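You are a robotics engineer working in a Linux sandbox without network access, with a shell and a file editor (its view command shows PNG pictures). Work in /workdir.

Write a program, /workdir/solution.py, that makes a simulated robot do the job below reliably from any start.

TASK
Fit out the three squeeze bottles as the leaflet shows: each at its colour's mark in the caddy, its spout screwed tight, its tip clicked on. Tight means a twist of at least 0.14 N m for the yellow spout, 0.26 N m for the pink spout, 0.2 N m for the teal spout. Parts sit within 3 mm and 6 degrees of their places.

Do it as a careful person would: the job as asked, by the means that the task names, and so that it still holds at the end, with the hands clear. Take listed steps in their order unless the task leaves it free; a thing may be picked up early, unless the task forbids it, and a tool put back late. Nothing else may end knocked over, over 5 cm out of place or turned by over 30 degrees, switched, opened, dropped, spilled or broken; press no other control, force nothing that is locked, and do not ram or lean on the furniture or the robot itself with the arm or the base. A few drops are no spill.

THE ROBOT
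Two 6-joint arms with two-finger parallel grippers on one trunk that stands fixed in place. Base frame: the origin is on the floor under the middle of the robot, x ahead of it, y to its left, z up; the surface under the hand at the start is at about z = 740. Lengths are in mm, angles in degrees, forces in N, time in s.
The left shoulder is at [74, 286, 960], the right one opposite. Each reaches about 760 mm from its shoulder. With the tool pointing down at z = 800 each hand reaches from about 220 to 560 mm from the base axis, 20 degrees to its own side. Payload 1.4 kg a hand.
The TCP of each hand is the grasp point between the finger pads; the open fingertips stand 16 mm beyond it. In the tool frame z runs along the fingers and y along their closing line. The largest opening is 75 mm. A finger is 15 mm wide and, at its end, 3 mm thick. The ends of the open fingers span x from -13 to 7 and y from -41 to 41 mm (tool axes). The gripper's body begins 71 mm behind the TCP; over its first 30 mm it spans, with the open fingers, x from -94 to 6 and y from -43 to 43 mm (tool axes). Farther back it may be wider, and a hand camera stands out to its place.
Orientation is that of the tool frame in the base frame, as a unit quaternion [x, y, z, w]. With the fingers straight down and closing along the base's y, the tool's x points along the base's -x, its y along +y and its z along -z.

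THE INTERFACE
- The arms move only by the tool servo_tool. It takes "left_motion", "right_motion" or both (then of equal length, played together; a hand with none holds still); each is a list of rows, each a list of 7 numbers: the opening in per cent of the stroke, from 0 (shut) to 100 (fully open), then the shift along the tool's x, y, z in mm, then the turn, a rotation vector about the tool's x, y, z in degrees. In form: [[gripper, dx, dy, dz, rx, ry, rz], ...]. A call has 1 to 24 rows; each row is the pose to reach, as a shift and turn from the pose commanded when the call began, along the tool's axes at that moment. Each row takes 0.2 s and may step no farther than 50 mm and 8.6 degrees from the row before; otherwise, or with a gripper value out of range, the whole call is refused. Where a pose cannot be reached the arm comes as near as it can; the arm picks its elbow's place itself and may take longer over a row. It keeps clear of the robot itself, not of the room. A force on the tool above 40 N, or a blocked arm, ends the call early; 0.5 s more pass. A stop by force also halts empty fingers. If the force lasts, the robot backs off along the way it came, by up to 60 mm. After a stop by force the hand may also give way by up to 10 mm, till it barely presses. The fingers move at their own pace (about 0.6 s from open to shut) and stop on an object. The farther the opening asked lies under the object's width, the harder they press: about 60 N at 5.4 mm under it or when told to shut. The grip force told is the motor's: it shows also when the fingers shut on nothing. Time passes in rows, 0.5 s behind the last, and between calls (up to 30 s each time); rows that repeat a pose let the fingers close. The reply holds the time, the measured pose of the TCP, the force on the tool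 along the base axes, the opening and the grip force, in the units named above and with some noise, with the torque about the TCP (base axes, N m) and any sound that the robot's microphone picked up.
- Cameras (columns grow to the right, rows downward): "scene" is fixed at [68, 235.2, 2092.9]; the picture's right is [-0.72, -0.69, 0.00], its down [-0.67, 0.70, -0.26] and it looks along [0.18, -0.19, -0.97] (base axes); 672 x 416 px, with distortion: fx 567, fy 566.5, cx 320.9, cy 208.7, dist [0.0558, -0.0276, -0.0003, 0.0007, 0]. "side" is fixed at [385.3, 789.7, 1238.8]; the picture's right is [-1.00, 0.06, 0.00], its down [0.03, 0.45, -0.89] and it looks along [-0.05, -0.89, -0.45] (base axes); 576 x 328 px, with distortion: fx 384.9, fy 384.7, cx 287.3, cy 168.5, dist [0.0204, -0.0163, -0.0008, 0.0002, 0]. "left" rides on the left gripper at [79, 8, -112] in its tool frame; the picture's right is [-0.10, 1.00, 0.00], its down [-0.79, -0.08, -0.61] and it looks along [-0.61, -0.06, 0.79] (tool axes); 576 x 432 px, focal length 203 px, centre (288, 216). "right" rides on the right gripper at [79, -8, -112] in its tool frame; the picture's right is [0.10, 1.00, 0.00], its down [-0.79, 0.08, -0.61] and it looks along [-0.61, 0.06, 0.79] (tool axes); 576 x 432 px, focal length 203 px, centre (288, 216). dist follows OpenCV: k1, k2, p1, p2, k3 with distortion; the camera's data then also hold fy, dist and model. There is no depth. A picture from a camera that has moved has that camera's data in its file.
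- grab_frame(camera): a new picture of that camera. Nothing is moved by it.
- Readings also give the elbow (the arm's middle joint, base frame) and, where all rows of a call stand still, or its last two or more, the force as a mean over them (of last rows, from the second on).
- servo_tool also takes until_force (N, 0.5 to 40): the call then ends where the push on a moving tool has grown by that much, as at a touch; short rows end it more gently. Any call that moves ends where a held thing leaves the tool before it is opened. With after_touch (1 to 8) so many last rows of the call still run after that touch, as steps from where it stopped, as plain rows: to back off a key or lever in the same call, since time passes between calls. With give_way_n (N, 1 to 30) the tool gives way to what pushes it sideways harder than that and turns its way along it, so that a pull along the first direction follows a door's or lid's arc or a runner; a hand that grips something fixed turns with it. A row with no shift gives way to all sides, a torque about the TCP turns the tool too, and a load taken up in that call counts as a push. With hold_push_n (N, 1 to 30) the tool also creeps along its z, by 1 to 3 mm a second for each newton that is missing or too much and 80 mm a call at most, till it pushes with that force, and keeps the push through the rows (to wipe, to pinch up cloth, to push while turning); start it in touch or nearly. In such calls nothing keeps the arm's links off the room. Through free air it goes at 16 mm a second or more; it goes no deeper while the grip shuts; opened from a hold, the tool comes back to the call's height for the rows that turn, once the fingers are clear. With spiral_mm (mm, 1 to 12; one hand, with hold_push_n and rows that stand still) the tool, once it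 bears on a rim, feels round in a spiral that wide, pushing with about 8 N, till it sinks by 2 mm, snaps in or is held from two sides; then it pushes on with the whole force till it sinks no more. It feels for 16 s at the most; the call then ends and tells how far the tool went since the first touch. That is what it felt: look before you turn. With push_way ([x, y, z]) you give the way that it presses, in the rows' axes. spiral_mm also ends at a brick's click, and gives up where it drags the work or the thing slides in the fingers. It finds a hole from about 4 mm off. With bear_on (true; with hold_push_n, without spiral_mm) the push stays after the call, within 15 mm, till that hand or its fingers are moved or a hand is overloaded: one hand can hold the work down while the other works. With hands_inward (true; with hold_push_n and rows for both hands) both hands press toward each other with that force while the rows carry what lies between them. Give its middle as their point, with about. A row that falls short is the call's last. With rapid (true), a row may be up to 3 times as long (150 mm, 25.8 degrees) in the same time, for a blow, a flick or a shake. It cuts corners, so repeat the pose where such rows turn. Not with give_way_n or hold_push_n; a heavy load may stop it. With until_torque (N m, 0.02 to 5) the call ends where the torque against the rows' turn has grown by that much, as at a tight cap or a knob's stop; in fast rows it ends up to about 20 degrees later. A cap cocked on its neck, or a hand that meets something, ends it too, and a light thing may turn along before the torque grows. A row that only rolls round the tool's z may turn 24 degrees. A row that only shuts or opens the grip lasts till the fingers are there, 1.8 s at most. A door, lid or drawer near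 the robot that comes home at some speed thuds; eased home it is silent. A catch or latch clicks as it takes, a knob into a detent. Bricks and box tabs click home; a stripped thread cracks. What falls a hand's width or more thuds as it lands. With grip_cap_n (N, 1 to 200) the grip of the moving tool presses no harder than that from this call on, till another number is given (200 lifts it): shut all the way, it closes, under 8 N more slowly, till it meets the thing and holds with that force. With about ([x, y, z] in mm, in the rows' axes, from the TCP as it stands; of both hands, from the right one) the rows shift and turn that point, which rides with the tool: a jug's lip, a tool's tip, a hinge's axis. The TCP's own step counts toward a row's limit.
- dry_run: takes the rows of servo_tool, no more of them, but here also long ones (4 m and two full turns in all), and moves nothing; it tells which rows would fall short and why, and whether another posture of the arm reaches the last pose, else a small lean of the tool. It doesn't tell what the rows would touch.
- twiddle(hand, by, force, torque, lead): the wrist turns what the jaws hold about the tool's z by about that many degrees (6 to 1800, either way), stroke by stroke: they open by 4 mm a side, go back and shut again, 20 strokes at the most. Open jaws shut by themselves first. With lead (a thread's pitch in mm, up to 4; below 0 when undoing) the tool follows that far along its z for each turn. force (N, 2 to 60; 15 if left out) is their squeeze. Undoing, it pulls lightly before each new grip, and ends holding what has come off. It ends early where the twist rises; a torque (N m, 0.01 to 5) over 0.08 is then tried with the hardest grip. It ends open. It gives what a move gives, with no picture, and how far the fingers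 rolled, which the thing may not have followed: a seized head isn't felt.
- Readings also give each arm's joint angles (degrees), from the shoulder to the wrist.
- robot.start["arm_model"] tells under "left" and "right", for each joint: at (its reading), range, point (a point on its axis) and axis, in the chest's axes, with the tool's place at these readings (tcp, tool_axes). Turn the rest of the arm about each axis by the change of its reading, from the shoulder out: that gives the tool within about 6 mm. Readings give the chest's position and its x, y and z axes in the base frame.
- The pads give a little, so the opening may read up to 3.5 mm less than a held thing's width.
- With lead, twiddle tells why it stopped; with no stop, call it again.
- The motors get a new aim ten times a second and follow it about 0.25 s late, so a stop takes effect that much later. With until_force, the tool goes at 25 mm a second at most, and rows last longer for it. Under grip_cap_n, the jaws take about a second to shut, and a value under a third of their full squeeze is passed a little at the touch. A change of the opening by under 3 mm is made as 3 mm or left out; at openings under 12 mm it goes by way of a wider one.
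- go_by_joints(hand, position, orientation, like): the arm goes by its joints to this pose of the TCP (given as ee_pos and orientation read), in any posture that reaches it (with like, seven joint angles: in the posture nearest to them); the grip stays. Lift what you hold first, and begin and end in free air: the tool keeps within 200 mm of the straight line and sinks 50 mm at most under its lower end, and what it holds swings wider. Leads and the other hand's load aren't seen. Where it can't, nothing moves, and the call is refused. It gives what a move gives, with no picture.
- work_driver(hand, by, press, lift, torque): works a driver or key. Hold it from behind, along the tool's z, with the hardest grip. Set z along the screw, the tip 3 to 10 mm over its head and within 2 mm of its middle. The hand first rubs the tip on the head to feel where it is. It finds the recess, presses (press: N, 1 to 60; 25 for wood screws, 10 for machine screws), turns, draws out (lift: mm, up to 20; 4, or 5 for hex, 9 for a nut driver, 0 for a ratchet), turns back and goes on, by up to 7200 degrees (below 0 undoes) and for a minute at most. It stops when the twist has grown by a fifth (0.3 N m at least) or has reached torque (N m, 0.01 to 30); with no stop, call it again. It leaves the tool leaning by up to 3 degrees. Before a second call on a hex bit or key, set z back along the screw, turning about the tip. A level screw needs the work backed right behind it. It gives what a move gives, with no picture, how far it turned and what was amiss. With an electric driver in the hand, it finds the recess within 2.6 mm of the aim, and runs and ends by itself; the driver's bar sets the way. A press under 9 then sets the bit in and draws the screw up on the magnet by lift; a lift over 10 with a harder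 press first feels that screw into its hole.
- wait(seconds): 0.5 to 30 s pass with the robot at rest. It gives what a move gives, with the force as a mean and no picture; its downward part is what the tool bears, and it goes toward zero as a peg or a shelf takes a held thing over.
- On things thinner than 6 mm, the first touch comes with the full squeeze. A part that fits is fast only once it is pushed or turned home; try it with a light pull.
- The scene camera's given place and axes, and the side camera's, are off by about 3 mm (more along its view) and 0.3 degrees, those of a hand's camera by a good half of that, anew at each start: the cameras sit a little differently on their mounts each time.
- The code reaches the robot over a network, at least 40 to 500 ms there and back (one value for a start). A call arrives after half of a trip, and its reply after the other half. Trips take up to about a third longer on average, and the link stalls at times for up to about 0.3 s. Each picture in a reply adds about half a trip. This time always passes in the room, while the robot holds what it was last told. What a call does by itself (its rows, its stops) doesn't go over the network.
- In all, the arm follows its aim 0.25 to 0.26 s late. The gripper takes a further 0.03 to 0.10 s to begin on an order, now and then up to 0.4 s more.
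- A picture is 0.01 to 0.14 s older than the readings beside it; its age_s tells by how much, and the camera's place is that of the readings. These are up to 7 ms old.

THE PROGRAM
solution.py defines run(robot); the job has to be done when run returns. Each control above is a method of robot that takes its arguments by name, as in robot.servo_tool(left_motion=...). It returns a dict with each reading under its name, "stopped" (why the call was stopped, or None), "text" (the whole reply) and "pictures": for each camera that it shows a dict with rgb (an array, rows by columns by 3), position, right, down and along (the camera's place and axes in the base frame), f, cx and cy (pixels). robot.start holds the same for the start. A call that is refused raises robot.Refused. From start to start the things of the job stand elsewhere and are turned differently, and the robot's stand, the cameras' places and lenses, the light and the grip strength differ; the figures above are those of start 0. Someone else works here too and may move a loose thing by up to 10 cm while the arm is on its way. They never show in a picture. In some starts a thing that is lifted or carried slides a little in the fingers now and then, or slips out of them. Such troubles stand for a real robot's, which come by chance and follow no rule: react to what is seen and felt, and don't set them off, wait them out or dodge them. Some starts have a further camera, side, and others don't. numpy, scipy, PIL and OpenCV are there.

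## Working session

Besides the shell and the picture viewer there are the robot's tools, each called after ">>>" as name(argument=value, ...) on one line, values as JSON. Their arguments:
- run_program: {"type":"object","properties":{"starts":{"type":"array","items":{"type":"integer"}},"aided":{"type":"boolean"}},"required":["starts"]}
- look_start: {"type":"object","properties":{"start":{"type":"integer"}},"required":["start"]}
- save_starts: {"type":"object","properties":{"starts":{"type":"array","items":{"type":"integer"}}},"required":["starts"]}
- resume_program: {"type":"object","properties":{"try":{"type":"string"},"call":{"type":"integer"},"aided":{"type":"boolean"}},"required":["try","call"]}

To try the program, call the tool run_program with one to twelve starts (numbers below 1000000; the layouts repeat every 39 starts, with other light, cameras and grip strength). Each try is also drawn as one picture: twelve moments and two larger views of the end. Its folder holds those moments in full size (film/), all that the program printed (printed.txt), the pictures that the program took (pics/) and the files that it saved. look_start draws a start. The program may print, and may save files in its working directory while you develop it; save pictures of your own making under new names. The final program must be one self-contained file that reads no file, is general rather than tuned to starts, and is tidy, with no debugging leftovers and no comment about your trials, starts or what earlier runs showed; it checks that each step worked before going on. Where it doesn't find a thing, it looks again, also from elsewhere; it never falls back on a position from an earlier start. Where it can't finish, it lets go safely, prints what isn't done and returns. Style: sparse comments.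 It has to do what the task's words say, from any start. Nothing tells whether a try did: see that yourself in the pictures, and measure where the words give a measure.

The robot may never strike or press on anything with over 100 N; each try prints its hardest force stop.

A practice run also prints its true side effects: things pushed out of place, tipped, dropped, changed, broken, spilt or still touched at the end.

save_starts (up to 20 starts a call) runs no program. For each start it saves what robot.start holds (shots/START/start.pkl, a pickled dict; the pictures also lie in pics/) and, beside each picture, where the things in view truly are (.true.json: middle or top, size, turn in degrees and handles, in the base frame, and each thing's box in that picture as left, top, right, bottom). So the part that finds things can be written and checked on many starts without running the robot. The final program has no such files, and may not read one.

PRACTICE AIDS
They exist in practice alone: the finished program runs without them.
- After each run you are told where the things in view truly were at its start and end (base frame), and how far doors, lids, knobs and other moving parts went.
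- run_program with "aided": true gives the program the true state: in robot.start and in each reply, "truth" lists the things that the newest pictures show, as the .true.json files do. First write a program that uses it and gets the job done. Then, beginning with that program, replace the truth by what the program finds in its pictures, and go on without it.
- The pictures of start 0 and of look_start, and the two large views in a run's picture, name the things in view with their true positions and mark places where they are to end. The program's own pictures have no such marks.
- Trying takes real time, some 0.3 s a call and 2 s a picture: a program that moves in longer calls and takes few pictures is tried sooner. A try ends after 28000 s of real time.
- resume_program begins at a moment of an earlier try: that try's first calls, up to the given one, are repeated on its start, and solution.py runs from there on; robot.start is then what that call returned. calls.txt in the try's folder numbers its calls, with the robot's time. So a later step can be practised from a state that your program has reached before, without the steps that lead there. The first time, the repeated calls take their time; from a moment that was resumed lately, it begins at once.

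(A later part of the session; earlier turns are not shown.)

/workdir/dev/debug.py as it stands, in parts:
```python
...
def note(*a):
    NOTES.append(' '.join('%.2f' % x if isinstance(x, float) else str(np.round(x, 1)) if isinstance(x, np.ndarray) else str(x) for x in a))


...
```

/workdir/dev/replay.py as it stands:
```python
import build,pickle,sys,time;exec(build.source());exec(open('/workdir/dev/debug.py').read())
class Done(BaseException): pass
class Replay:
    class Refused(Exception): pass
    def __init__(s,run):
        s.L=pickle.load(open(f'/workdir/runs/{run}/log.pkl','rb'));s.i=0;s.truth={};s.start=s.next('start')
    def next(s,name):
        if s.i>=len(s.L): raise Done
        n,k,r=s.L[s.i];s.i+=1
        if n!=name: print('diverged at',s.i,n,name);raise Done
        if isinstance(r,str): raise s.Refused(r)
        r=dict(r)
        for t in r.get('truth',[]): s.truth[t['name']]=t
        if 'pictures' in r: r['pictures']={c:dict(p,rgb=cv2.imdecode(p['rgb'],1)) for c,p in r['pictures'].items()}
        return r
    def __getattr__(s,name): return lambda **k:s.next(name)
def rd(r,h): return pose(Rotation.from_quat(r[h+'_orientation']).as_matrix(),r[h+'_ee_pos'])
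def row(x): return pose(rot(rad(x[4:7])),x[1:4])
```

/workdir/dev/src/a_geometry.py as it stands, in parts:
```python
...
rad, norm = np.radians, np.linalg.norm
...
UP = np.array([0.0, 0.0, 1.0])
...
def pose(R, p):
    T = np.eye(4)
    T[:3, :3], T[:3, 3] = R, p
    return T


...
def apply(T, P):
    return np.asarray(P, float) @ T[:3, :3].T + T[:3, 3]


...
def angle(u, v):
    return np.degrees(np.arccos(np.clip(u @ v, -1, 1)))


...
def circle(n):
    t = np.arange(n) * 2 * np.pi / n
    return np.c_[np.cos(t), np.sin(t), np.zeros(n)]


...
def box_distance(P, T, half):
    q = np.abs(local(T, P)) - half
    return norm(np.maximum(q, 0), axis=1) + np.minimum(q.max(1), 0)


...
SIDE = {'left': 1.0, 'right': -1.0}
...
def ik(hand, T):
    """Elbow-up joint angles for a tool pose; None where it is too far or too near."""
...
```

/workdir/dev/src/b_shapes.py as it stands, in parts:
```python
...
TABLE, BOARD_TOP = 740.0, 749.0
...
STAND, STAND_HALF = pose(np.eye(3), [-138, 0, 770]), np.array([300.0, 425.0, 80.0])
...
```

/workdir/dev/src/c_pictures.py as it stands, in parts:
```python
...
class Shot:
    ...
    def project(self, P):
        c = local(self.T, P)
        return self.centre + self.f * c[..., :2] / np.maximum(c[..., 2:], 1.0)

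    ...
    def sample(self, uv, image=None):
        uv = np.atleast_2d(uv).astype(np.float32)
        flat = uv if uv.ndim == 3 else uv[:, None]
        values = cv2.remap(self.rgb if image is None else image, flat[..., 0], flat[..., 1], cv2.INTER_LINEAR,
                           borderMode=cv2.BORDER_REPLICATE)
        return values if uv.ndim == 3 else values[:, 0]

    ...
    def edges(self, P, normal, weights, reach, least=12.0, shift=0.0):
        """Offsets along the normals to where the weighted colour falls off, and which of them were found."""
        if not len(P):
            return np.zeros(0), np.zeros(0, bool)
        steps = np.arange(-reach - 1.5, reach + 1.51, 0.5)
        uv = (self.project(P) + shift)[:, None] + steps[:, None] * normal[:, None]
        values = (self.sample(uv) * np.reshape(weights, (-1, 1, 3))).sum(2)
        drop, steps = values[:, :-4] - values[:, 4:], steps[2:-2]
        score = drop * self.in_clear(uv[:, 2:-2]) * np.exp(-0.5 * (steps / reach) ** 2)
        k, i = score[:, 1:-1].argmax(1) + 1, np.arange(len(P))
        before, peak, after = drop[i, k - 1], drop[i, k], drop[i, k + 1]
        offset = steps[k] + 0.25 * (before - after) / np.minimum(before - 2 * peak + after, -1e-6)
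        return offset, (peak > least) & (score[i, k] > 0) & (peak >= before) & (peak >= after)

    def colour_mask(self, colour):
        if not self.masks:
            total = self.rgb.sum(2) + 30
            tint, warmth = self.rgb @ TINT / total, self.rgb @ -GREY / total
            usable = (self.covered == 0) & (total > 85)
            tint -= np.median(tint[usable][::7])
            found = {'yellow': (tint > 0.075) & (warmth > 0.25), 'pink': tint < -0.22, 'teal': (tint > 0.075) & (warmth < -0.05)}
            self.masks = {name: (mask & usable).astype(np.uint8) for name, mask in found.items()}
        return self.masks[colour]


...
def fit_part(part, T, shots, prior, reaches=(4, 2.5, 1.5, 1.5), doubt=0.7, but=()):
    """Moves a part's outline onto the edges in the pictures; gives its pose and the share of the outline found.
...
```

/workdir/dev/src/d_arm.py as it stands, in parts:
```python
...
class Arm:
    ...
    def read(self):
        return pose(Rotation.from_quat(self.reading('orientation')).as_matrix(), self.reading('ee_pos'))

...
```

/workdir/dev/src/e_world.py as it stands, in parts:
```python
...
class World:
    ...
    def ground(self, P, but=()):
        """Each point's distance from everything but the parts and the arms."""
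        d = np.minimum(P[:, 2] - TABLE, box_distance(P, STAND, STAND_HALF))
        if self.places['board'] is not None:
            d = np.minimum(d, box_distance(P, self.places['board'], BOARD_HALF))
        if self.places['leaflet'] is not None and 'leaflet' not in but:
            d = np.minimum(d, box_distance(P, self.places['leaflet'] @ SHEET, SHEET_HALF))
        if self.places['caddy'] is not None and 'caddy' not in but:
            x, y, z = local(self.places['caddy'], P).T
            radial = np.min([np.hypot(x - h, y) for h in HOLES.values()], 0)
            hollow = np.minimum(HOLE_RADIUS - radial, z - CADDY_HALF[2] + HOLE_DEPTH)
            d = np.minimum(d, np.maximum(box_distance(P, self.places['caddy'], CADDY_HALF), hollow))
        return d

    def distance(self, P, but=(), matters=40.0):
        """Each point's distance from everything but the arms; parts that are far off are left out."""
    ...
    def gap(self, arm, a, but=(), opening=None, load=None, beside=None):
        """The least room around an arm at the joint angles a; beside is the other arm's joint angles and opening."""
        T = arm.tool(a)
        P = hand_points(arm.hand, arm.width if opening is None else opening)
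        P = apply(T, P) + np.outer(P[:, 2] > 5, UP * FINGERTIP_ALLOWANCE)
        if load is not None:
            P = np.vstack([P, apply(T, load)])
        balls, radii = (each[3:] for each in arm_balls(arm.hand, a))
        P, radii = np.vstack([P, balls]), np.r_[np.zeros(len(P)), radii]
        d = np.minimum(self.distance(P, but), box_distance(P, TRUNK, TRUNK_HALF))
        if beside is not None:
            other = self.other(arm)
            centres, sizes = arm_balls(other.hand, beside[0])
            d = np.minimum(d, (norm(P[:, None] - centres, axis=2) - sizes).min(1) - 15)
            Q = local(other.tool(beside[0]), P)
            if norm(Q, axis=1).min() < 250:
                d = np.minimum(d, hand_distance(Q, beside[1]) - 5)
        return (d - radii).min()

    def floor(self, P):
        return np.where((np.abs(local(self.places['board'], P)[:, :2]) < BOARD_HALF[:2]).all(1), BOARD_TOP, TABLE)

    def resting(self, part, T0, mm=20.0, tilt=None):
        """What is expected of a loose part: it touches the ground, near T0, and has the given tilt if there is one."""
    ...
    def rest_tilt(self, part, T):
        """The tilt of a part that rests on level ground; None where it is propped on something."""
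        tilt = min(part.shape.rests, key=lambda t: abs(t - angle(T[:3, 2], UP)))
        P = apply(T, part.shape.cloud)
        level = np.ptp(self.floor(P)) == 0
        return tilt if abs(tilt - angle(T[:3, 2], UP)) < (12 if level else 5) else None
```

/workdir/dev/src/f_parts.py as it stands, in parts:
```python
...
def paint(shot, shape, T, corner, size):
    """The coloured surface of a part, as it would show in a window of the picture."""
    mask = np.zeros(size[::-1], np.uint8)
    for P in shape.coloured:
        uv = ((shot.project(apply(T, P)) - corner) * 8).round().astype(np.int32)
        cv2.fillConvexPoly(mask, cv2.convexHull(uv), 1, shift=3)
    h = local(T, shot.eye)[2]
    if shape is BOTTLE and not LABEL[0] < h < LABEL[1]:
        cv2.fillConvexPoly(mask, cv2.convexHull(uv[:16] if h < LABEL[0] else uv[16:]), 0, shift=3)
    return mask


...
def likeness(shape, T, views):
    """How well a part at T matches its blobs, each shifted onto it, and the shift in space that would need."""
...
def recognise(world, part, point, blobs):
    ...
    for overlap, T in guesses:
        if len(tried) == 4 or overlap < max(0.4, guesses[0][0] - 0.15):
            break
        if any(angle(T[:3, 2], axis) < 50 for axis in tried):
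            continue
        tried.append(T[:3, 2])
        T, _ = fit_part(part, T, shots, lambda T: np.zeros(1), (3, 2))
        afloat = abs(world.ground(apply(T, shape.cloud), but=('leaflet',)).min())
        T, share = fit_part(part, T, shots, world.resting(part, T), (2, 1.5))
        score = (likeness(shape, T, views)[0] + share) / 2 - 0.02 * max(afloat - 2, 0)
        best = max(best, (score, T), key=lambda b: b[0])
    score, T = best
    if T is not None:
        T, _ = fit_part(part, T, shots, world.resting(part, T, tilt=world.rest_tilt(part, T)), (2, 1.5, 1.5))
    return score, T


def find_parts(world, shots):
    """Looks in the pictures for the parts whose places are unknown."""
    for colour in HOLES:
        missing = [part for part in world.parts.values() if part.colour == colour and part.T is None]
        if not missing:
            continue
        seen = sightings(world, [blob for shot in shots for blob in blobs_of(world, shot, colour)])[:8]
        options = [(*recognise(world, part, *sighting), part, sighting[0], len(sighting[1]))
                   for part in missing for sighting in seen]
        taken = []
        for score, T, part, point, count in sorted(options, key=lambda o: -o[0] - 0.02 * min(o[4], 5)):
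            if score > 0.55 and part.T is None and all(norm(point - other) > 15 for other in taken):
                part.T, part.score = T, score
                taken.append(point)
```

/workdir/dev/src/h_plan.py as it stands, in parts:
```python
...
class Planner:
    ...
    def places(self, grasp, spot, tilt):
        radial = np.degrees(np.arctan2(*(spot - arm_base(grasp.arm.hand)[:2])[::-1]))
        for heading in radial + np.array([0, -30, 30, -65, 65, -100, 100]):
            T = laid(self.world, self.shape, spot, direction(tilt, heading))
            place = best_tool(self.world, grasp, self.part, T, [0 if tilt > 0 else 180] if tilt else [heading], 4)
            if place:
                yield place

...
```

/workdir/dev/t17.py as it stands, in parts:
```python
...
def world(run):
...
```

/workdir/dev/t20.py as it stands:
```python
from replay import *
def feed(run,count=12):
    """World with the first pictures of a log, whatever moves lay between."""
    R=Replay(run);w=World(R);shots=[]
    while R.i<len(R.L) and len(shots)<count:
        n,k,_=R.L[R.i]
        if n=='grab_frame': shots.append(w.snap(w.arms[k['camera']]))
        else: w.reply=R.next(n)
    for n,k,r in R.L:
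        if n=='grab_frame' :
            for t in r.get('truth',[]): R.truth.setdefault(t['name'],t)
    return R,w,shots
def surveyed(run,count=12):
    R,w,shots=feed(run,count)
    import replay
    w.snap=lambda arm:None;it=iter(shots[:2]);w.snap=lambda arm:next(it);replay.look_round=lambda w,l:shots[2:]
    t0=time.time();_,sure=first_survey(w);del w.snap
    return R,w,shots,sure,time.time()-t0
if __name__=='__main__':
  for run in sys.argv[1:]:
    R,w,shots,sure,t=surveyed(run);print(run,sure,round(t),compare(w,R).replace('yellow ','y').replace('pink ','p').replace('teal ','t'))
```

>>> run_program(starts=[11,13], aided=true)

```text
start 11: the program ran to its end; ended at 42 s after 24 calls; force stops 0; side effects: none; picture: runs/008_start11/film.png
truly, at the start (base frame, mm): bottle caddy middle [400.0, -40.0, 767.0], turned -90.0 degrees; yellow squeeze bottle middle [370.0, 104.0, 801.0], turned -89.0 degrees; pink squeeze bottle middle [397.0, 175.0, 801.0], turned 79.0 degrees; teal squeeze bottle middle [305.0, 195.0, 801.0], turned 127.0 degrees; yellow spout middle [354.0, -351.0, 752.0], turned -123.0 degrees; yellow tip middle [274.0, -105.0, 755.0], turned -73.0 degrees; pink spout middle [316.0, -265.0, 765.0], turned -16.0 degrees; pink tip middle [306.0, 86.0, 755.0], turned 36.0 degrees; teal spout middle [468.0, -216.0, 756.0], turned 119.0 degrees; teal tip middle [309.0, -4.0, 755.0], turned -40.0 degrees; bottle board middle [365.0, -40.0, 744.0], turned -90.0 degrees; bottle leaflet middle [681.0, 15.0, 873.0], turned -101.0 degrees
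truly, at the end (base frame, mm): bottle caddy middle [400.0, -40.0, 767.0], turned -90.0 degrees; yellow squeeze bottle middle [370.0, 104.0, 801.0], turned -89.0 degrees; pink squeeze bottle middle [397.0, 175.0, 801.0], turned 79.0 degrees; teal squeeze bottle middle [305.0, 195.0, 801.0], turned 127.0 degrees; yellow spout middle [354.0, -351.0, 752.0], turned -123.0 degrees; yellow tip middle [274.0, -105.0, 755.0], turned -73.0 degrees; pink spout middle [316.0, -265.0, 765.0], turned -16.0 degrees; pink tip middle [306.0, 86.0, 755.0], turned 36.0 degrees; teal spout middle [468.0, -216.0, 756.0], turned 119.0 degrees; teal tip middle [309.0, -4.0, 755.0], turned -40.0 degrees; bottle board middle [365.0, -40.0, 744.0], turned -90.0 degrees; bottle leaflet middle [681.0, 15.0, 873.0], turned -101.0 degrees

start 13: the program ran to its end; ended at 168 s after 82 calls; force stops 0; side effects: none; picture: runs/008_start13/film.png
truly, at the start (base frame, mm): bottle caddy middle [408.0, -10.0, 767.0], turned -72.0 degrees; yellow squeeze bottle middle [510.0, 139.0, 761.0], turned -90.0 degrees; pink squeeze bottle middle [336.0, 192.0, 801.0], turned 120.0 degrees; teal squeeze bottle middle [265.0, 180.0, 801.0], turned 99.0 degrees; yellow spout middle [359.0, -354.0, 752.0], turned 92.0 degrees; yellow tip middle [311.0, -78.0, 755.0], turned -55.0 degrees; pink spout middle [310.0, -222.0, 765.0], turned 93.0 degrees; pink tip middle [291.0, 85.0, 755.0], turned 137.0 degrees; teal spout middle [393.0, -194.0, 765.0], turned 122.0 degrees; teal tip middle [267.0, -25.0, 755.0], turned -64.0 degrees; bottle board middle [360.0, -7.0, 744.0], turned -88.0 degrees; bottle leaflet middle [669.0, 28.0, 873.0], turned -110.0 degrees
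truly, at the end (base frame, mm): bottle caddy middle [408.0, -10.0, 767.0], turned -72.0 degrees; yellow squeeze bottle middle [510.0, 139.0, 761.0], turned -90.0 degrees; pink squeeze bottle middle [336.0, 192.0, 801.0], turned 121.0 degrees; teal squeeze bottle middle [427.0, -69.0, 809.0], turned 73.0 degrees; yellow spout middle [359.0, -354.0, 752.0], turned 92.0 degrees; yellow tip middle [312.0, -80.0, 755.0], turned -55.0 degrees; pink spout middle [312.0, -222.0, 765.0], turned 5.0 degrees; pink tip middle [291.0, 86.0, 755.0], turned 95.0 degrees; teal spout middle [401.0, -216.0, 770.0], turned -138.0 degrees; teal tip middle [268.0, -26.0, 755.0], turned -58.0 degrees; bottle board middle [360.0, -7.0, 744.0], turned -88.0 degrees; bottle leaflet middle [669.0, 28.0, 873.0], turned -110.0 degrees
```

```bash
cd /workdir/runs; cut -c1-700 008_start11/notes.txt; cut -c1-330 008_start13/notes.txt
```

```text
True /workdir/runs/008_start11
yellow bottle: NOT FOUND | pink bottle: NOT FOUND | teal bottle: NOT FOUND | yellow spout: NOT FOUND | pink spout: 0.71 [-0.7  0.4 -0.8] t90/90 | teal spout: NOT FOUND | yellow tip: NOT FOUND | pink tip: 0.68 [-1.1  1.4  1. ] t111/88 | teal tip: 0.59 [-0.  -0.4  0.5] t108/90 | caddy [-1.1 -0.  -0.5] yaw -0.0 t0/0
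^^^^^^^^^^^^^
  File "solution.py", line 1589, in bring
    last, g, A, B = Planner(w, p, goal, way, leans, but, hands).next_move()
                    ~~~~~~~~~~~~~~~~~~~~~~~~~~~~~~~~~~~~~~~~~~~~~~~~~~~~~^^
  File "solution.py", line 1416, in next_move
    move = self.direct(T)
  File "solution.py", line 1331, in direct
    for cost, grasp, place in self.finals if upright(T) else ():
                                             ~~~~~~~^^^
  File "solution.py", line 1276, in upright
    return angle(T[:3, 2], UP) < 15
                 ~^^^^^^^
TypeError: 'NoneType' object is not subscriptable

True /workdir/runs/008_start13
yellow bottle: 0.61 [0.5 1.2 0.2] t90/90 | pink bottle: 0.66 [-1.8  0.6  0.4] t0/0 | teal bottle: 0.63 [-1.7 -0.2  0.3] t0/0 | yellow spout: 0.70 [ 2.5 -1.1 -1.3] t118/118 | pink spout: 0.75 [ 0.6 -0.3 -0.9] t90/90 | teal spout: 0.69 [ 0.7  0.1 -0.8] t90/90 | yellow tip: NOT FOUND | pink tip: 0.70 [-0.5 -0.4  0. ] t90/90 | teal 
move True left 20 4.00 [271.1 175.4 819.4] [424.1 -79.  825.1] call 25
loose teal bottle 0.44 [ 0.5 -0.2 -0.2] 0.19
loose teal bottle 0.43 [ 0.  -0.1  0.2] 0.13
gripped teal bottle 0.76 42.20 21.1
held teal bottle 0.41 [-0.5 -0.3 -1.6] [ 1.3 -0.1 -0.4]
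held teal bottle 0.53 [0.2 0.  0. ] [-0.   0.3  0. ]
settle 0.32
held teal bottle 0.57 [-0.  0.  0.] [-0.  0.  0.]
settle 1.12
in 25 tool [423.4 -77.7 842. ] F [ 4.2 -4.1  0.2] M [0.06, 0.03, 0.03] w 42.20 None []
in 15 tool [422.9 -77.9 834.6] F [ 4.4 -4.1  0. ] M [0.04, 0.01, 0.02] w 42.20 None []
in 8 tool [423.5 -78.2 830.7] F [ 3.2 -2.9  0.6] M [-0.01, 0.02, 0.0] w 42.20 None []
in 4 tool [423.4 -78.2 827. ] F [ 2.8 -2.2  0.3] M [-0.01, 0.03, 0.06] w 42.20 None []
in 0 tool [423.4 -78.3 826.5] F [-1.1  0.7  0.8] M [0.01, 0.07, 0.01] w 42.20 None []
in -4 tool [423.2 -78.3 826.1] F [-1.   0.9  3.8] M [0.0, 0.01, 0.03] w 42.20 None []
true [428.0, -70.0, 810.0] y73 t1 [424.9 -78.4 758.8]
true [427.0, -69.0, 809.0] y73 t0
move False right 54 12.00 [ 388.3 -207.8  773.8] [ 386.1 -227.   765.4] call 58
loose teal spout 0.54 [ 1.8  1.2 -0. ] 0.09
loose teal spout 0.58 [ 0.2 -0.2 -0.4] 0.31
gripped teal spout 1.30 30.60 29.0
held teal spout 0.60 [-1.   0.4 -0.9] [-0.1  0.2  0.1]
held teal spout 0.01 [-0.9  0.  -0.5] [-0.2  0.   0.3]
down teal spout 3.75 751.67 0.74
loose teal spout 0.29 [ 2.2 -0.8 -0.1] 0.01
ck (most recent call last):
  File "solution.py", line 1621, in run
    g, B = bring(w, rec, s, goal, UP * 28, [b]); arm = g.arm
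           ~~~~~^^^^^^^^^^^^^^^^^^^^^^^^^^^^^^^
  File "solution.py", line 1593, in bring
    set_down(w, g, B); note(tr(rec, p))
    ~~~~~~~~^^^^^^^^^
  File "solution.py", line 1518, in set_down
    look_at_loose(world, arm, part, (10, 6, 4, 2.5, 1.5))
    ~~~~~~~~~~~~~^^^^^^^^^^^^^^^^^^^^^^^^^^^^^^^^^^^^^^^^
  File "solution.py", line 1445, in look_at_loose
    raise Trouble(f'the {part} is not where it was')
<run_path>.Trouble: the teal spout is not where it was
```

```bash
cd /workdir; cat mont.py; ls runs/008_start13/pics | grep png | tr '\n' ' '; cat > dev/pm.py <<'E'
import sys,cv2,glob,numpy as np
run=sys.argv[1];fs=sorted(glob.glob(f'/workdir/runs/{run}/pics/*.png'))
sel=[fs[int(i)] for i in sys.argv[2].split(',')] if len(sys.argv)>2 else fs[-6:]
crop=len(sys.argv)>3
ims=[]
for f in sel:
    im=cv2.imread(f);im=cv2.resize(im[110:270,184:392],(416,320),interpolation=cv2.INTER_CUBIC) if crop else cv2.resize(im,(576,432))[:320,40:536]
    im=im.copy();cv2.putText(im,f.split('/')[-1][:-4],(3,14),0,.5,(0,255,0));ims.append(im)
while len(ims)%3: ims.append(0*ims[0])
cv2.imwrite('/workdir/v1.png',np.vstack([np.hstack(ims[i:i+3]) for i in range(0,len(ims),3)]))
E
python dev/pm.py 008_start13 -11,-8,-5,-3,-2,-1
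```

```text
import pickle,cv2,numpy as np,sys
cam=sys.argv[1]; ids=[int(a) for a in sys.argv[3:]]
ims=[]
for s in ids:
    d=pickle.load(open(f'shots/{s}/start.pkl','rb'))
    im=d['pictures'][cam]['rgb'][:,:,::-1].copy()
    if cam in('left','right'): im=im[40:330]
    cv2.putText(im,str(s),(5,20),0,0.7,(0,255,0),2)
    ims.append(im)
h=max(i.shape[0] for i in ims); w=max(i.shape[1] for i in ims)
ims=[cv2.copyMakeBorder(i,0,h-i.shape[0],0,w-i.shape[1],0) for i in ims]
while len(ims)%3: ims.append(ims[0]*0)
cv2.imwrite(sys.argv[2],np.vstack([np.hstack(ims[i:i+3]) for i in range(0,len(ims),3)]))
000_left.png 000_right.png 000_scene.png 000_side.png 001_left.png 002_right.png 006_left.png 008_left.png 011_left.png 013_left.png 016_left.png 020_right.png 022_right.png 025_right.png 027_right.png 030_right.png 035_left.png 037_left.png 046_left.png 050_left.png 053_left.png 068_left.png 072_left.png 078_right.png 080_right.png 091_right.png 095_right.png 103_right.png 
```

View /workdir/v1.png

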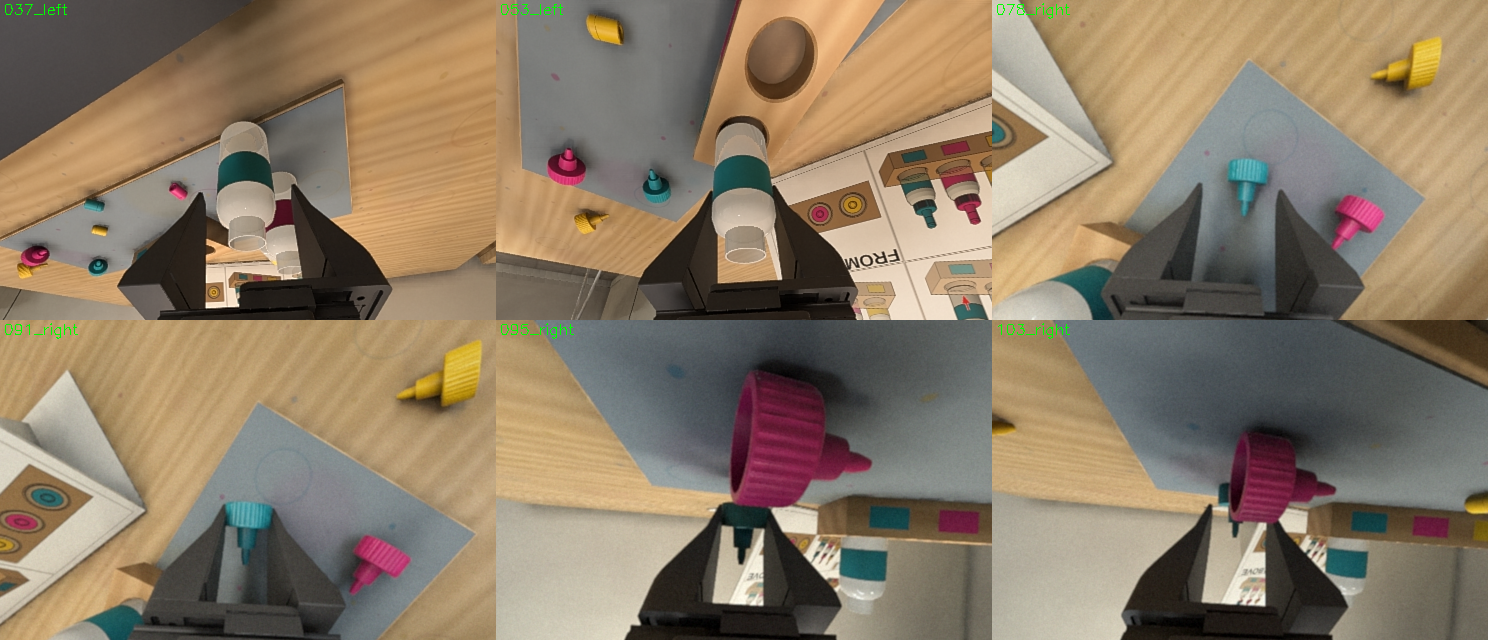

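```bash
cd /workdir/dev; cat > t22.py <<'E'
from t20 import *
out=[]
for run in sys.argv[1:]:
    R,w,shots=feed(run);row=[]
    for i in (3,8):
        s=shots[i];im=s.rgb[:,:,::-1].astype(np.uint8).copy();m=im//3
        for c,col in(('yellow',(0,255,255)),('pink',(200,0,255)),('teal',(255,255,0))): m[s.colour_mask(c)>0]=col
        row+=[im[30:230,100:476],m[30:230,100:476]]
    out.append(np.hstack(row))
cv2.imwrite('../v1.png',np.vstack(out))
E
python t22.py 008_start11 007_start7 007_start26 008_start13
```

```text
(no output)
```

View /workdir/v1.png

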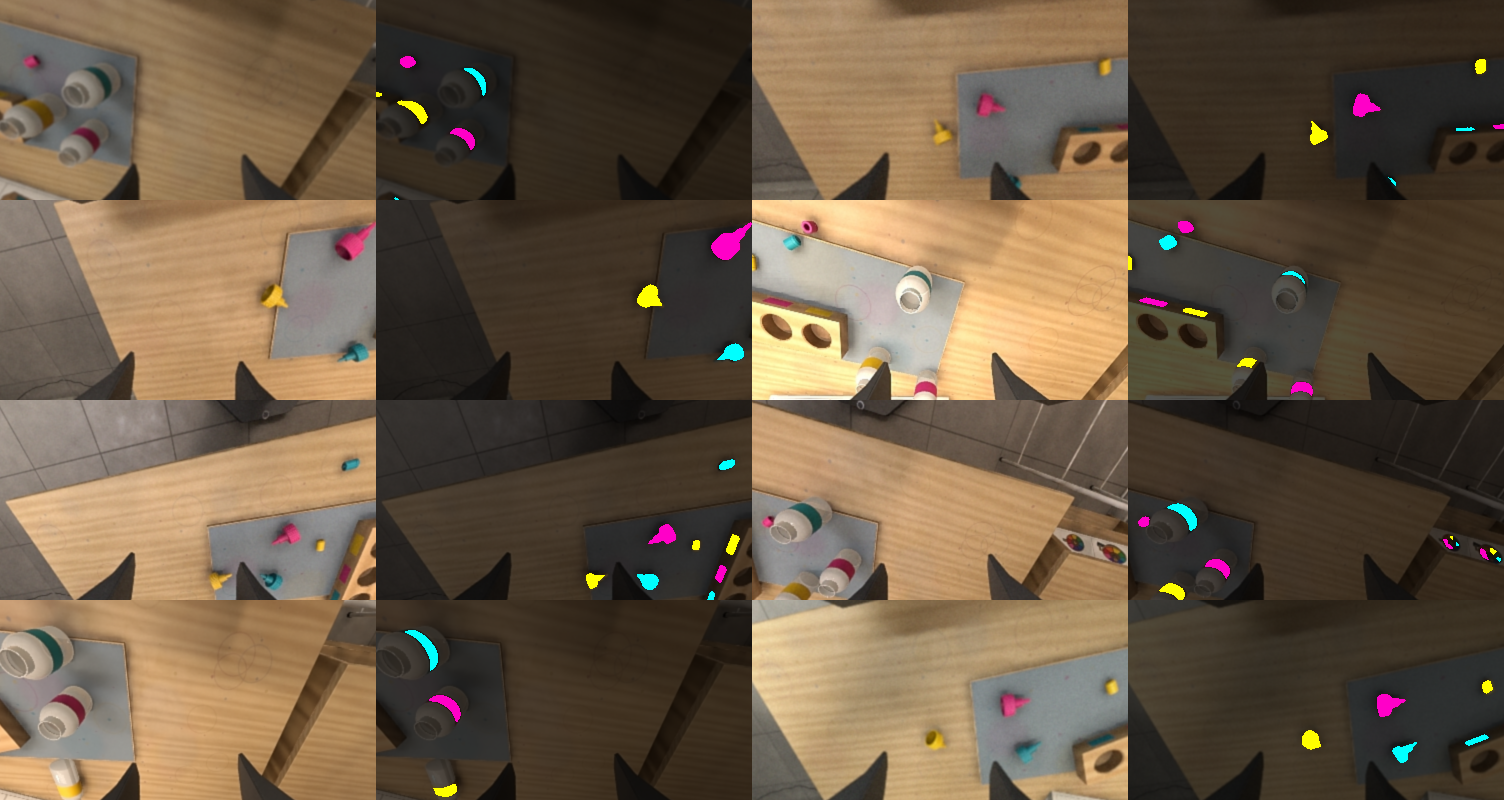

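```bash
cd /workdir/dev; cat > lv.py <<'E'
from replay import *
run,a,b=sys.argv[1],int(sys.argv[2]),int(sys.argv[3])
L=Replay(run).L;aim={h:rd(L[0][2],h) for h in SIDE};last=L[0][2]
for i,(n,k,r) in enumerate(L):
    if isinstance(r,str): print(i,n,'REFUSED',r);continue
    if n=='go_by_joints': aim[k['hand']]=pose(Rotation.from_quat(k['orientation']).as_matrix(),k['position'])
    h=k.get('hand') or k.get('camera') or [x[:-7] for x in k if x.endswith('_motion')][:1];h=h[0] if isinstance(h,list) and h else h
    if n=='servo_tool': aim[h]=aim[h]@row(k[h+'_motion'][-1])
    if a<=i<=b:
        if n=='grab_frame' or not h: print(i,n,h);continue
        c,m,m0=ik(h,aim[h]),ik(h,rd(r,h)),ik(h,rd(last,h));F=np.array(r.get(h+'_mean force',r[h+'_wrist_force']))
        print(i,n[:5],h[0],len(k.get(h+'_motion',[])),np.array(r[h+'_ee_pos']),'mv',np.degrees(m-m0).round(1),'lag',None if c is None else np.degrees(c-m).round(1),'F',F.round(),'Mz',r[h+'_ft_torque'][2],'w',r[h+'_gripper_width'],r['stopped'] or '',{x:v for x,v in r.items() if not x.startswith(('left_','right_','chest','time','text','stopped','truth','pictures','right joints','left joints'))} or '')
    if 'left_ee_pos' in r: last=r
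E
python lv.py 008_start13 62 82
python - <<'E'
s=open('src/c_pictures.py').read()
s=s.replace("        values = (self.sample(uv) * np.reshape(weights, (-1, 1, 3))).sum(2)\n","        aside = normal[:, None, ::-1] * [0.9, -0.9]\n        values = (sum(self.sample(uv + k * aside) for k in (-1, 0, 1)) * np.reshape(weights, (-1, 1, 3))).sum(2) / 3\n")
s=s.replace("tint < -0.22","tint < -0.28").replace("tint > 0.075) & (warmth > 0.25","tint > 0.065) & (warmth > 0.25")
open('src/c_pictures.py','w').write(s)
s=open('src/f_parts.py').read()
s=s.replace("        uv = ((shot.project(apply(T, P)) - corner) * 8).round().astype(np.int32)\n","        uv = shot.project(apply(T, P)) - corner\n        out = uv - uv.mean(0)\n        uv = ((uv - 0.45 * out / (norm(out, axis=1, keepdims=True) + 1e-6)) * 8).round().astype(np.int32)\n")
a=s.index("        T, share = fit_part(part, T, shots, world.resting(part, T), (2, 1.5))");b=s.index("def find_parts")
s=s[:a]+'''        T, share = fit_part(part, T, shots, world.resting(part, T, tilt=world.rest_tilt(part, T)), (2, 2, 1.5))
        score = (likeness(shape, T, views)[0] + share) / 2 - 0.02 * max(afloat - 3, 0)
        note('   cand', part, likeness(shape, T, views)[0], share, afloat, angle(T[:3, 2], UP))
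        best = max(best, (score, T), key=lambda b: b[0])
    return best


'''+s[b:]
s=s.replace("score > 0.55","score > 0.45")
open('src/f_parts.py','w').write(s)
s=open('src/e_world.py').read()
a=s.index("        P = apply(T, part.shape.cloud)\n        level")
s=s[:a]+'''        P = apply(T, part.shape.cloud)
        beside = self.distance(P + UP * 100 * (P[:, 2:] < 0), but=(part, 'floor')).min()
        propped = np.ptp(self.floor(np.vstack([P + 3 * d for d in circle(4)]))) > 0 or beside < 4
        return None if propped and abs(tilt - angle(T[:3, 2], UP)) > 6 else tilt
'''
s=s.replace("self.distance(P + UP * 100 * (P[:, 2:] < 0), but","self.distance(P, but")
s=s.replace('''        d = np.minimum(P[:, 2] - TABLE, box_distance(P, STAND, STAND_HALF))
        if self.places['board'] is not None:
''','''        d = box_distance(P, STAND, STAND_HALF)
        if 'floor' not in but:
            d = np.minimum(d, P[:, 2] - TABLE)
        if self.places['board'] is not None and 'floor' not in but:
''')
open('src/e_world.py','w').write(s)
E
python t20.py 007_start{3,7,15,26,31,34} 008_start{11,13} | sed -E 's/\[[^]]*\] t([0-9]+)\/([0-9]+)/\1\/\2/g; s/bottle/b/g; s/spout/s/g'
```

```text
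62 servo r 6 [ 382.1 -182.5  787.4] mv [-2.2 -0.4  4.9 -8.4 -0.3  1.5] lag [-0.3 -1.1  0.7 -1.  -1.3  0.5] F [ 1.  2. -2.] Mz -0.04 w 54.1  
63 grab_frame right
64 servo r 4 [ 379.4 -184.1  790.8] mv [  0.7  -2.4   6.4 -10.7  -1.9  -1.7] lag [ 0.5 -1.   0.7 -1.  -1.3 -0.8] F [ 2.  1. -1.] Mz 0.05 w 54.1  
65 servo r 6 [ 387.  -191.3  779.1] mv [-1.9  2.7  0.4 -4.6  0.3  2.5] lag [-0.3  1.   0.8 -1.5  0.6  0.7] F [-1.  0.  1.] Mz -0.01 w 54.1  
66 servo r 3 [ 387.7 -190.2  779.1] mv [ 0.  -0.   0.  -0.2  0.2  0.7] lag [ 0.1 -0.  -0.2 -0.1  0.9  0.7] F [-1. -0.  0.] Mz -0.02 w 54.1  
67 servo r 3 [ 387.7 -190.2  779.2] mv [-0.  -0.  -0.   0.   0.  -0.5] lag [ 0.1 -0.  -0.1 -0.3  0.9 -1. ] F [-1. -1.  1.] Mz 0.05 w 54.1  
68 servo r 3 [ 387.8 -190.2  779.3] mv [-0.  -0.   0.  -0.1  0.  -0.1] lag [ 0.1 -0.  -0.2 -0.2  1.1 -1.3] F [-0. -0.  1.] Mz -0.01 w 54.1  
69 servo r 3 [ 387.5 -189.9  779.3] mv [ 0.1  0.1 -0.1 -0.  -0.1 -0.7] lag [-0.  -0.1 -0.1 -0.3  1.4 -1.1] F [ 0. -1.  1.] Mz 0.07 w 54.1  
70 servo r 2 [ 386.8 -188.7  777.2] mv [-0.1 -0.1 -0.1  0.1  1.1 -0.6] lag [ 0.1 -0.1 -0.1 -0.4  0.3 -0.4] F [-0. -0.  0.] Mz -0.04 w 30.6  
71 servo r 7 [ 389.4 -186.8  804.6] mv [-0.  -5.7 -0.4  5.2 -0.1  0.2] lag [ 0.1 -1.  -1.1  1.3  0.1 -0.4] F [-0. -1. -2.] Mz 0.0 w 30.6  
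72 grab_frame right
73 servo r 24 [ 385.5 -213.2  844.2] mv [-26.9 -25.9  28.  -44.1  36.9 -79.5] lag [-0.7 -1.2  0.7 -1.4  1.2 -1.3] F [ 1.  2. -1.] Mz -0.03 w 30.6  
74 servo r 8 [ 382.2 -209.9  803.4] mv [  0.3  15.4   2.2 -17.5   0.4  -1.1] lag [ 0.2  0.7  0.4 -1.   0.8 -0.2] F [1. 0. 2.] Mz -0.01 w 30.6  
75 grab_frame right
76 servo r 8 [ 392.1 -213.8  784. ] mv [ -0.1  10.2  -1.3 -10.2  -1.9   0.7] lag [ 0.1  0.5 -0.6 -0.8 -0.4  0.9] F [-1. -0.  2.] Mz 0.01 w 30.6  
77 servo r 3 [ 387.9 -211.9  784.4] mv [-0.1  0.   1.  -1.2  1.2 -0. ] lag [ 0.1 -0.2  0.5 -0.1  0.7  0.1] F [1. 0. 1.] Mz -0.01 w 30.6  
78 servo r 3 [ 388.2 -212.8  784.4] mv [-0.1 -0.2 -0.1  0.3 -0.2  0. ] lag [ 0.1 -0.  -0.1  1.5  0.2  0.9] F [0. 0. 0.] Mz -0.04 w 30.6  
79 servo r 3 [ 387.8 -211.8  784.2] mv [ 0.2  0.   0.  -0.   0.1  0.3] lag [-0.2 -0.2 -0.2  2.1  1.2  1. ] F [-0. -0.  0.] Mz -0.09 w 30.6  
80 servo r 2 [ 387.4 -211.   784.3] mv [-0.1  0.   0.1 -0.2  0.6  0.2] lag [-0.1 -0.3 -0.3  2.3  0.6  0.8] F [-0.  0. -0.] Mz -0.03 w 39.4  
81 servo r 9 [ 362.1 -218.6  802.8] mv [ -0.2 -10.2   6.2   4.1  -0.1  -0.1] lag [-0.5 -1.   0.6  0.8  1.2  0.2] F [ 1.  1. -2.] Mz 0.0 w 39.4  
82 grab_frame right
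007_start3 True 11 yb: 0.62 0/0 | pb: 0.80 58/57 | tb: 0.72 0/0 | ys: 0.71 90/90 | ps: 0.83 118/118 | ts: 0.71 90/90 | ytip: 0.70 90/88 | ptip: 0.78 90/90 | ttip: 0.71 48/127 | caddy [-0.5 -0.  -0.5] yaw 0.2 t0/0
007_start7 True 11 yb: 0.63 0/0 | pb: 0.73 0/0 | tb: 0.65 0/0 | ys: 0.73 90/90 | ps: 0.78 90/90 | ts: 0.67 90/90 | ytip: 0.49 90/90 | ptip: 0.73 180/180 | ttip: 0.73 92/90 | caddy [ 0.5 -0.2 -0.5] yaw -0.0 t0/0
007_start15 True 5 yb: 0.57 0/0 | pb: 0.68 0/0 | tb: 0.59 0/0 | ys: 0.78 118/118 | ps: 0.76 90/90 | ts: 0.74 90/90 | ytip: 0.67 54/56 | ptip: 0.70 90/88 | ttip: 0.73 90/90 | caddy [-0.6 -0.1 -0.5] yaw -0.2 t0/0
007_start26 True 5 yb: 0.61 0/0 | pb: 0.70 0/0 | tb: 0.70 0/0 | ys: 0.76 90/90 | ps: 0.75 90/90 | ts: 0.72 90/90 | ytip: 0.60 90/90 | ptip: 0.70 90/90 | ttip: 0.56 90/90 | caddy [-1.4  0.  -0.5] yaw -0.3 t0/0
007_start31 True 5 yb: 0.62 0/0 | pb: 0.81 90/90 | tb: 0.62 0/0 | ys: 0.68 101/100 | ps: 0.74 90/90 | ts: 0.70 90/90 | ytip: 0.66 89/88 | ptip: 0.73 90/90 | ttip: 0.69 90/90 | caddy [ 0.7 -1.1 -1.8] yaw 0.2 t6/7
007_start34 True 6 yb: 0.59 0/0 | pb: 0.57 0/0 | tb: 0.62 0/0 | ys: 0.67 90/90 | ps: 0.74 90/90 | ts: 0.71 90/90 | ytip: 0.55 90/90 | ptip: 0.63 90/88 | ttip: 0.66 90/90 | caddy [-1.2  1.2 -0.8] yaw 0.4 t13/12
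008_start11 True 6 yb: 0.52 180/0 | pb: 0.49 0/0 | tb: NOT FOUND | ys: 0.58 118/118 | ps: 0.69 90/90 | ts: 0.55 101/90 | ytip: 0.56 90/88 | ptip: 0.67 90/88 | ttip: 0.64 90/90 | caddy [-1.1 -0.  -0.5] yaw 0.0 t0/0
008_start13 True 6 yb: 0.63 90/90 | pb: 0.63 0/0 | tb: 0.65 0/0 | ys: 0.72 118/118 | ps: 0.72 90/90 | ts: 0.69 90/90 | ytip: 0.50 90/90 | ptip: 0.68 90/90 | ttip: 0.62 90/90 | caddy [-0.7  0.6 -0.5] yaw 0.1 t0/0
```

```bash
cd /workdir; ls; ls dev dev/src runs; wc -l dev/src/*
```

```text
dev
k0.py
mont.py
pics
runs
shots
solution.py
start0
tab.py
v1.png
v2.png
v3.png
dev:
build.py
cal.pkl
debug.py
e1.py
e2.py
e_common.py
kin.py
lv.py
pm.py
replay.py
src
t0.py
t1.py
t10.py
t11.py
t12.py
t13.py
t14.py
t15.py
t16.py
t17.py
t18.py
t19.py
t2.py
t20.py
t21.py
t22.py
t3.py
t4.py
t5.py
t6.py
t7.py
t8.py
t9.py
v0.py
x1.py
x2.py
x3.py
x_base.py

dev/src:
a_geometry.py
b_shapes.py
c_pictures.py
d_arm.py
e_world.py
f_parts.py
g_survey.py
h_plan.py
i_handle.py

runs:
003_start0
004_start0
004_start39
005_start22
005_start28
005_start35
005_start7
006_start0
007_start15
007_start26
007_start3
007_start31
007_start34
007_start7
008_start11
008_start13
  169 dev/src/a_geometry.py
  127 dev/src/b_shapes.py
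  233 dev/src/c_pictures.py
  198 dev/src/d_arm.py
  296 dev/src/e_world.py
  155 dev/src/f_parts.py
   43 dev/src/g_survey.py
  206 dev/src/h_plan.py
   95 dev/src/i_handle.py
 1522 total
```

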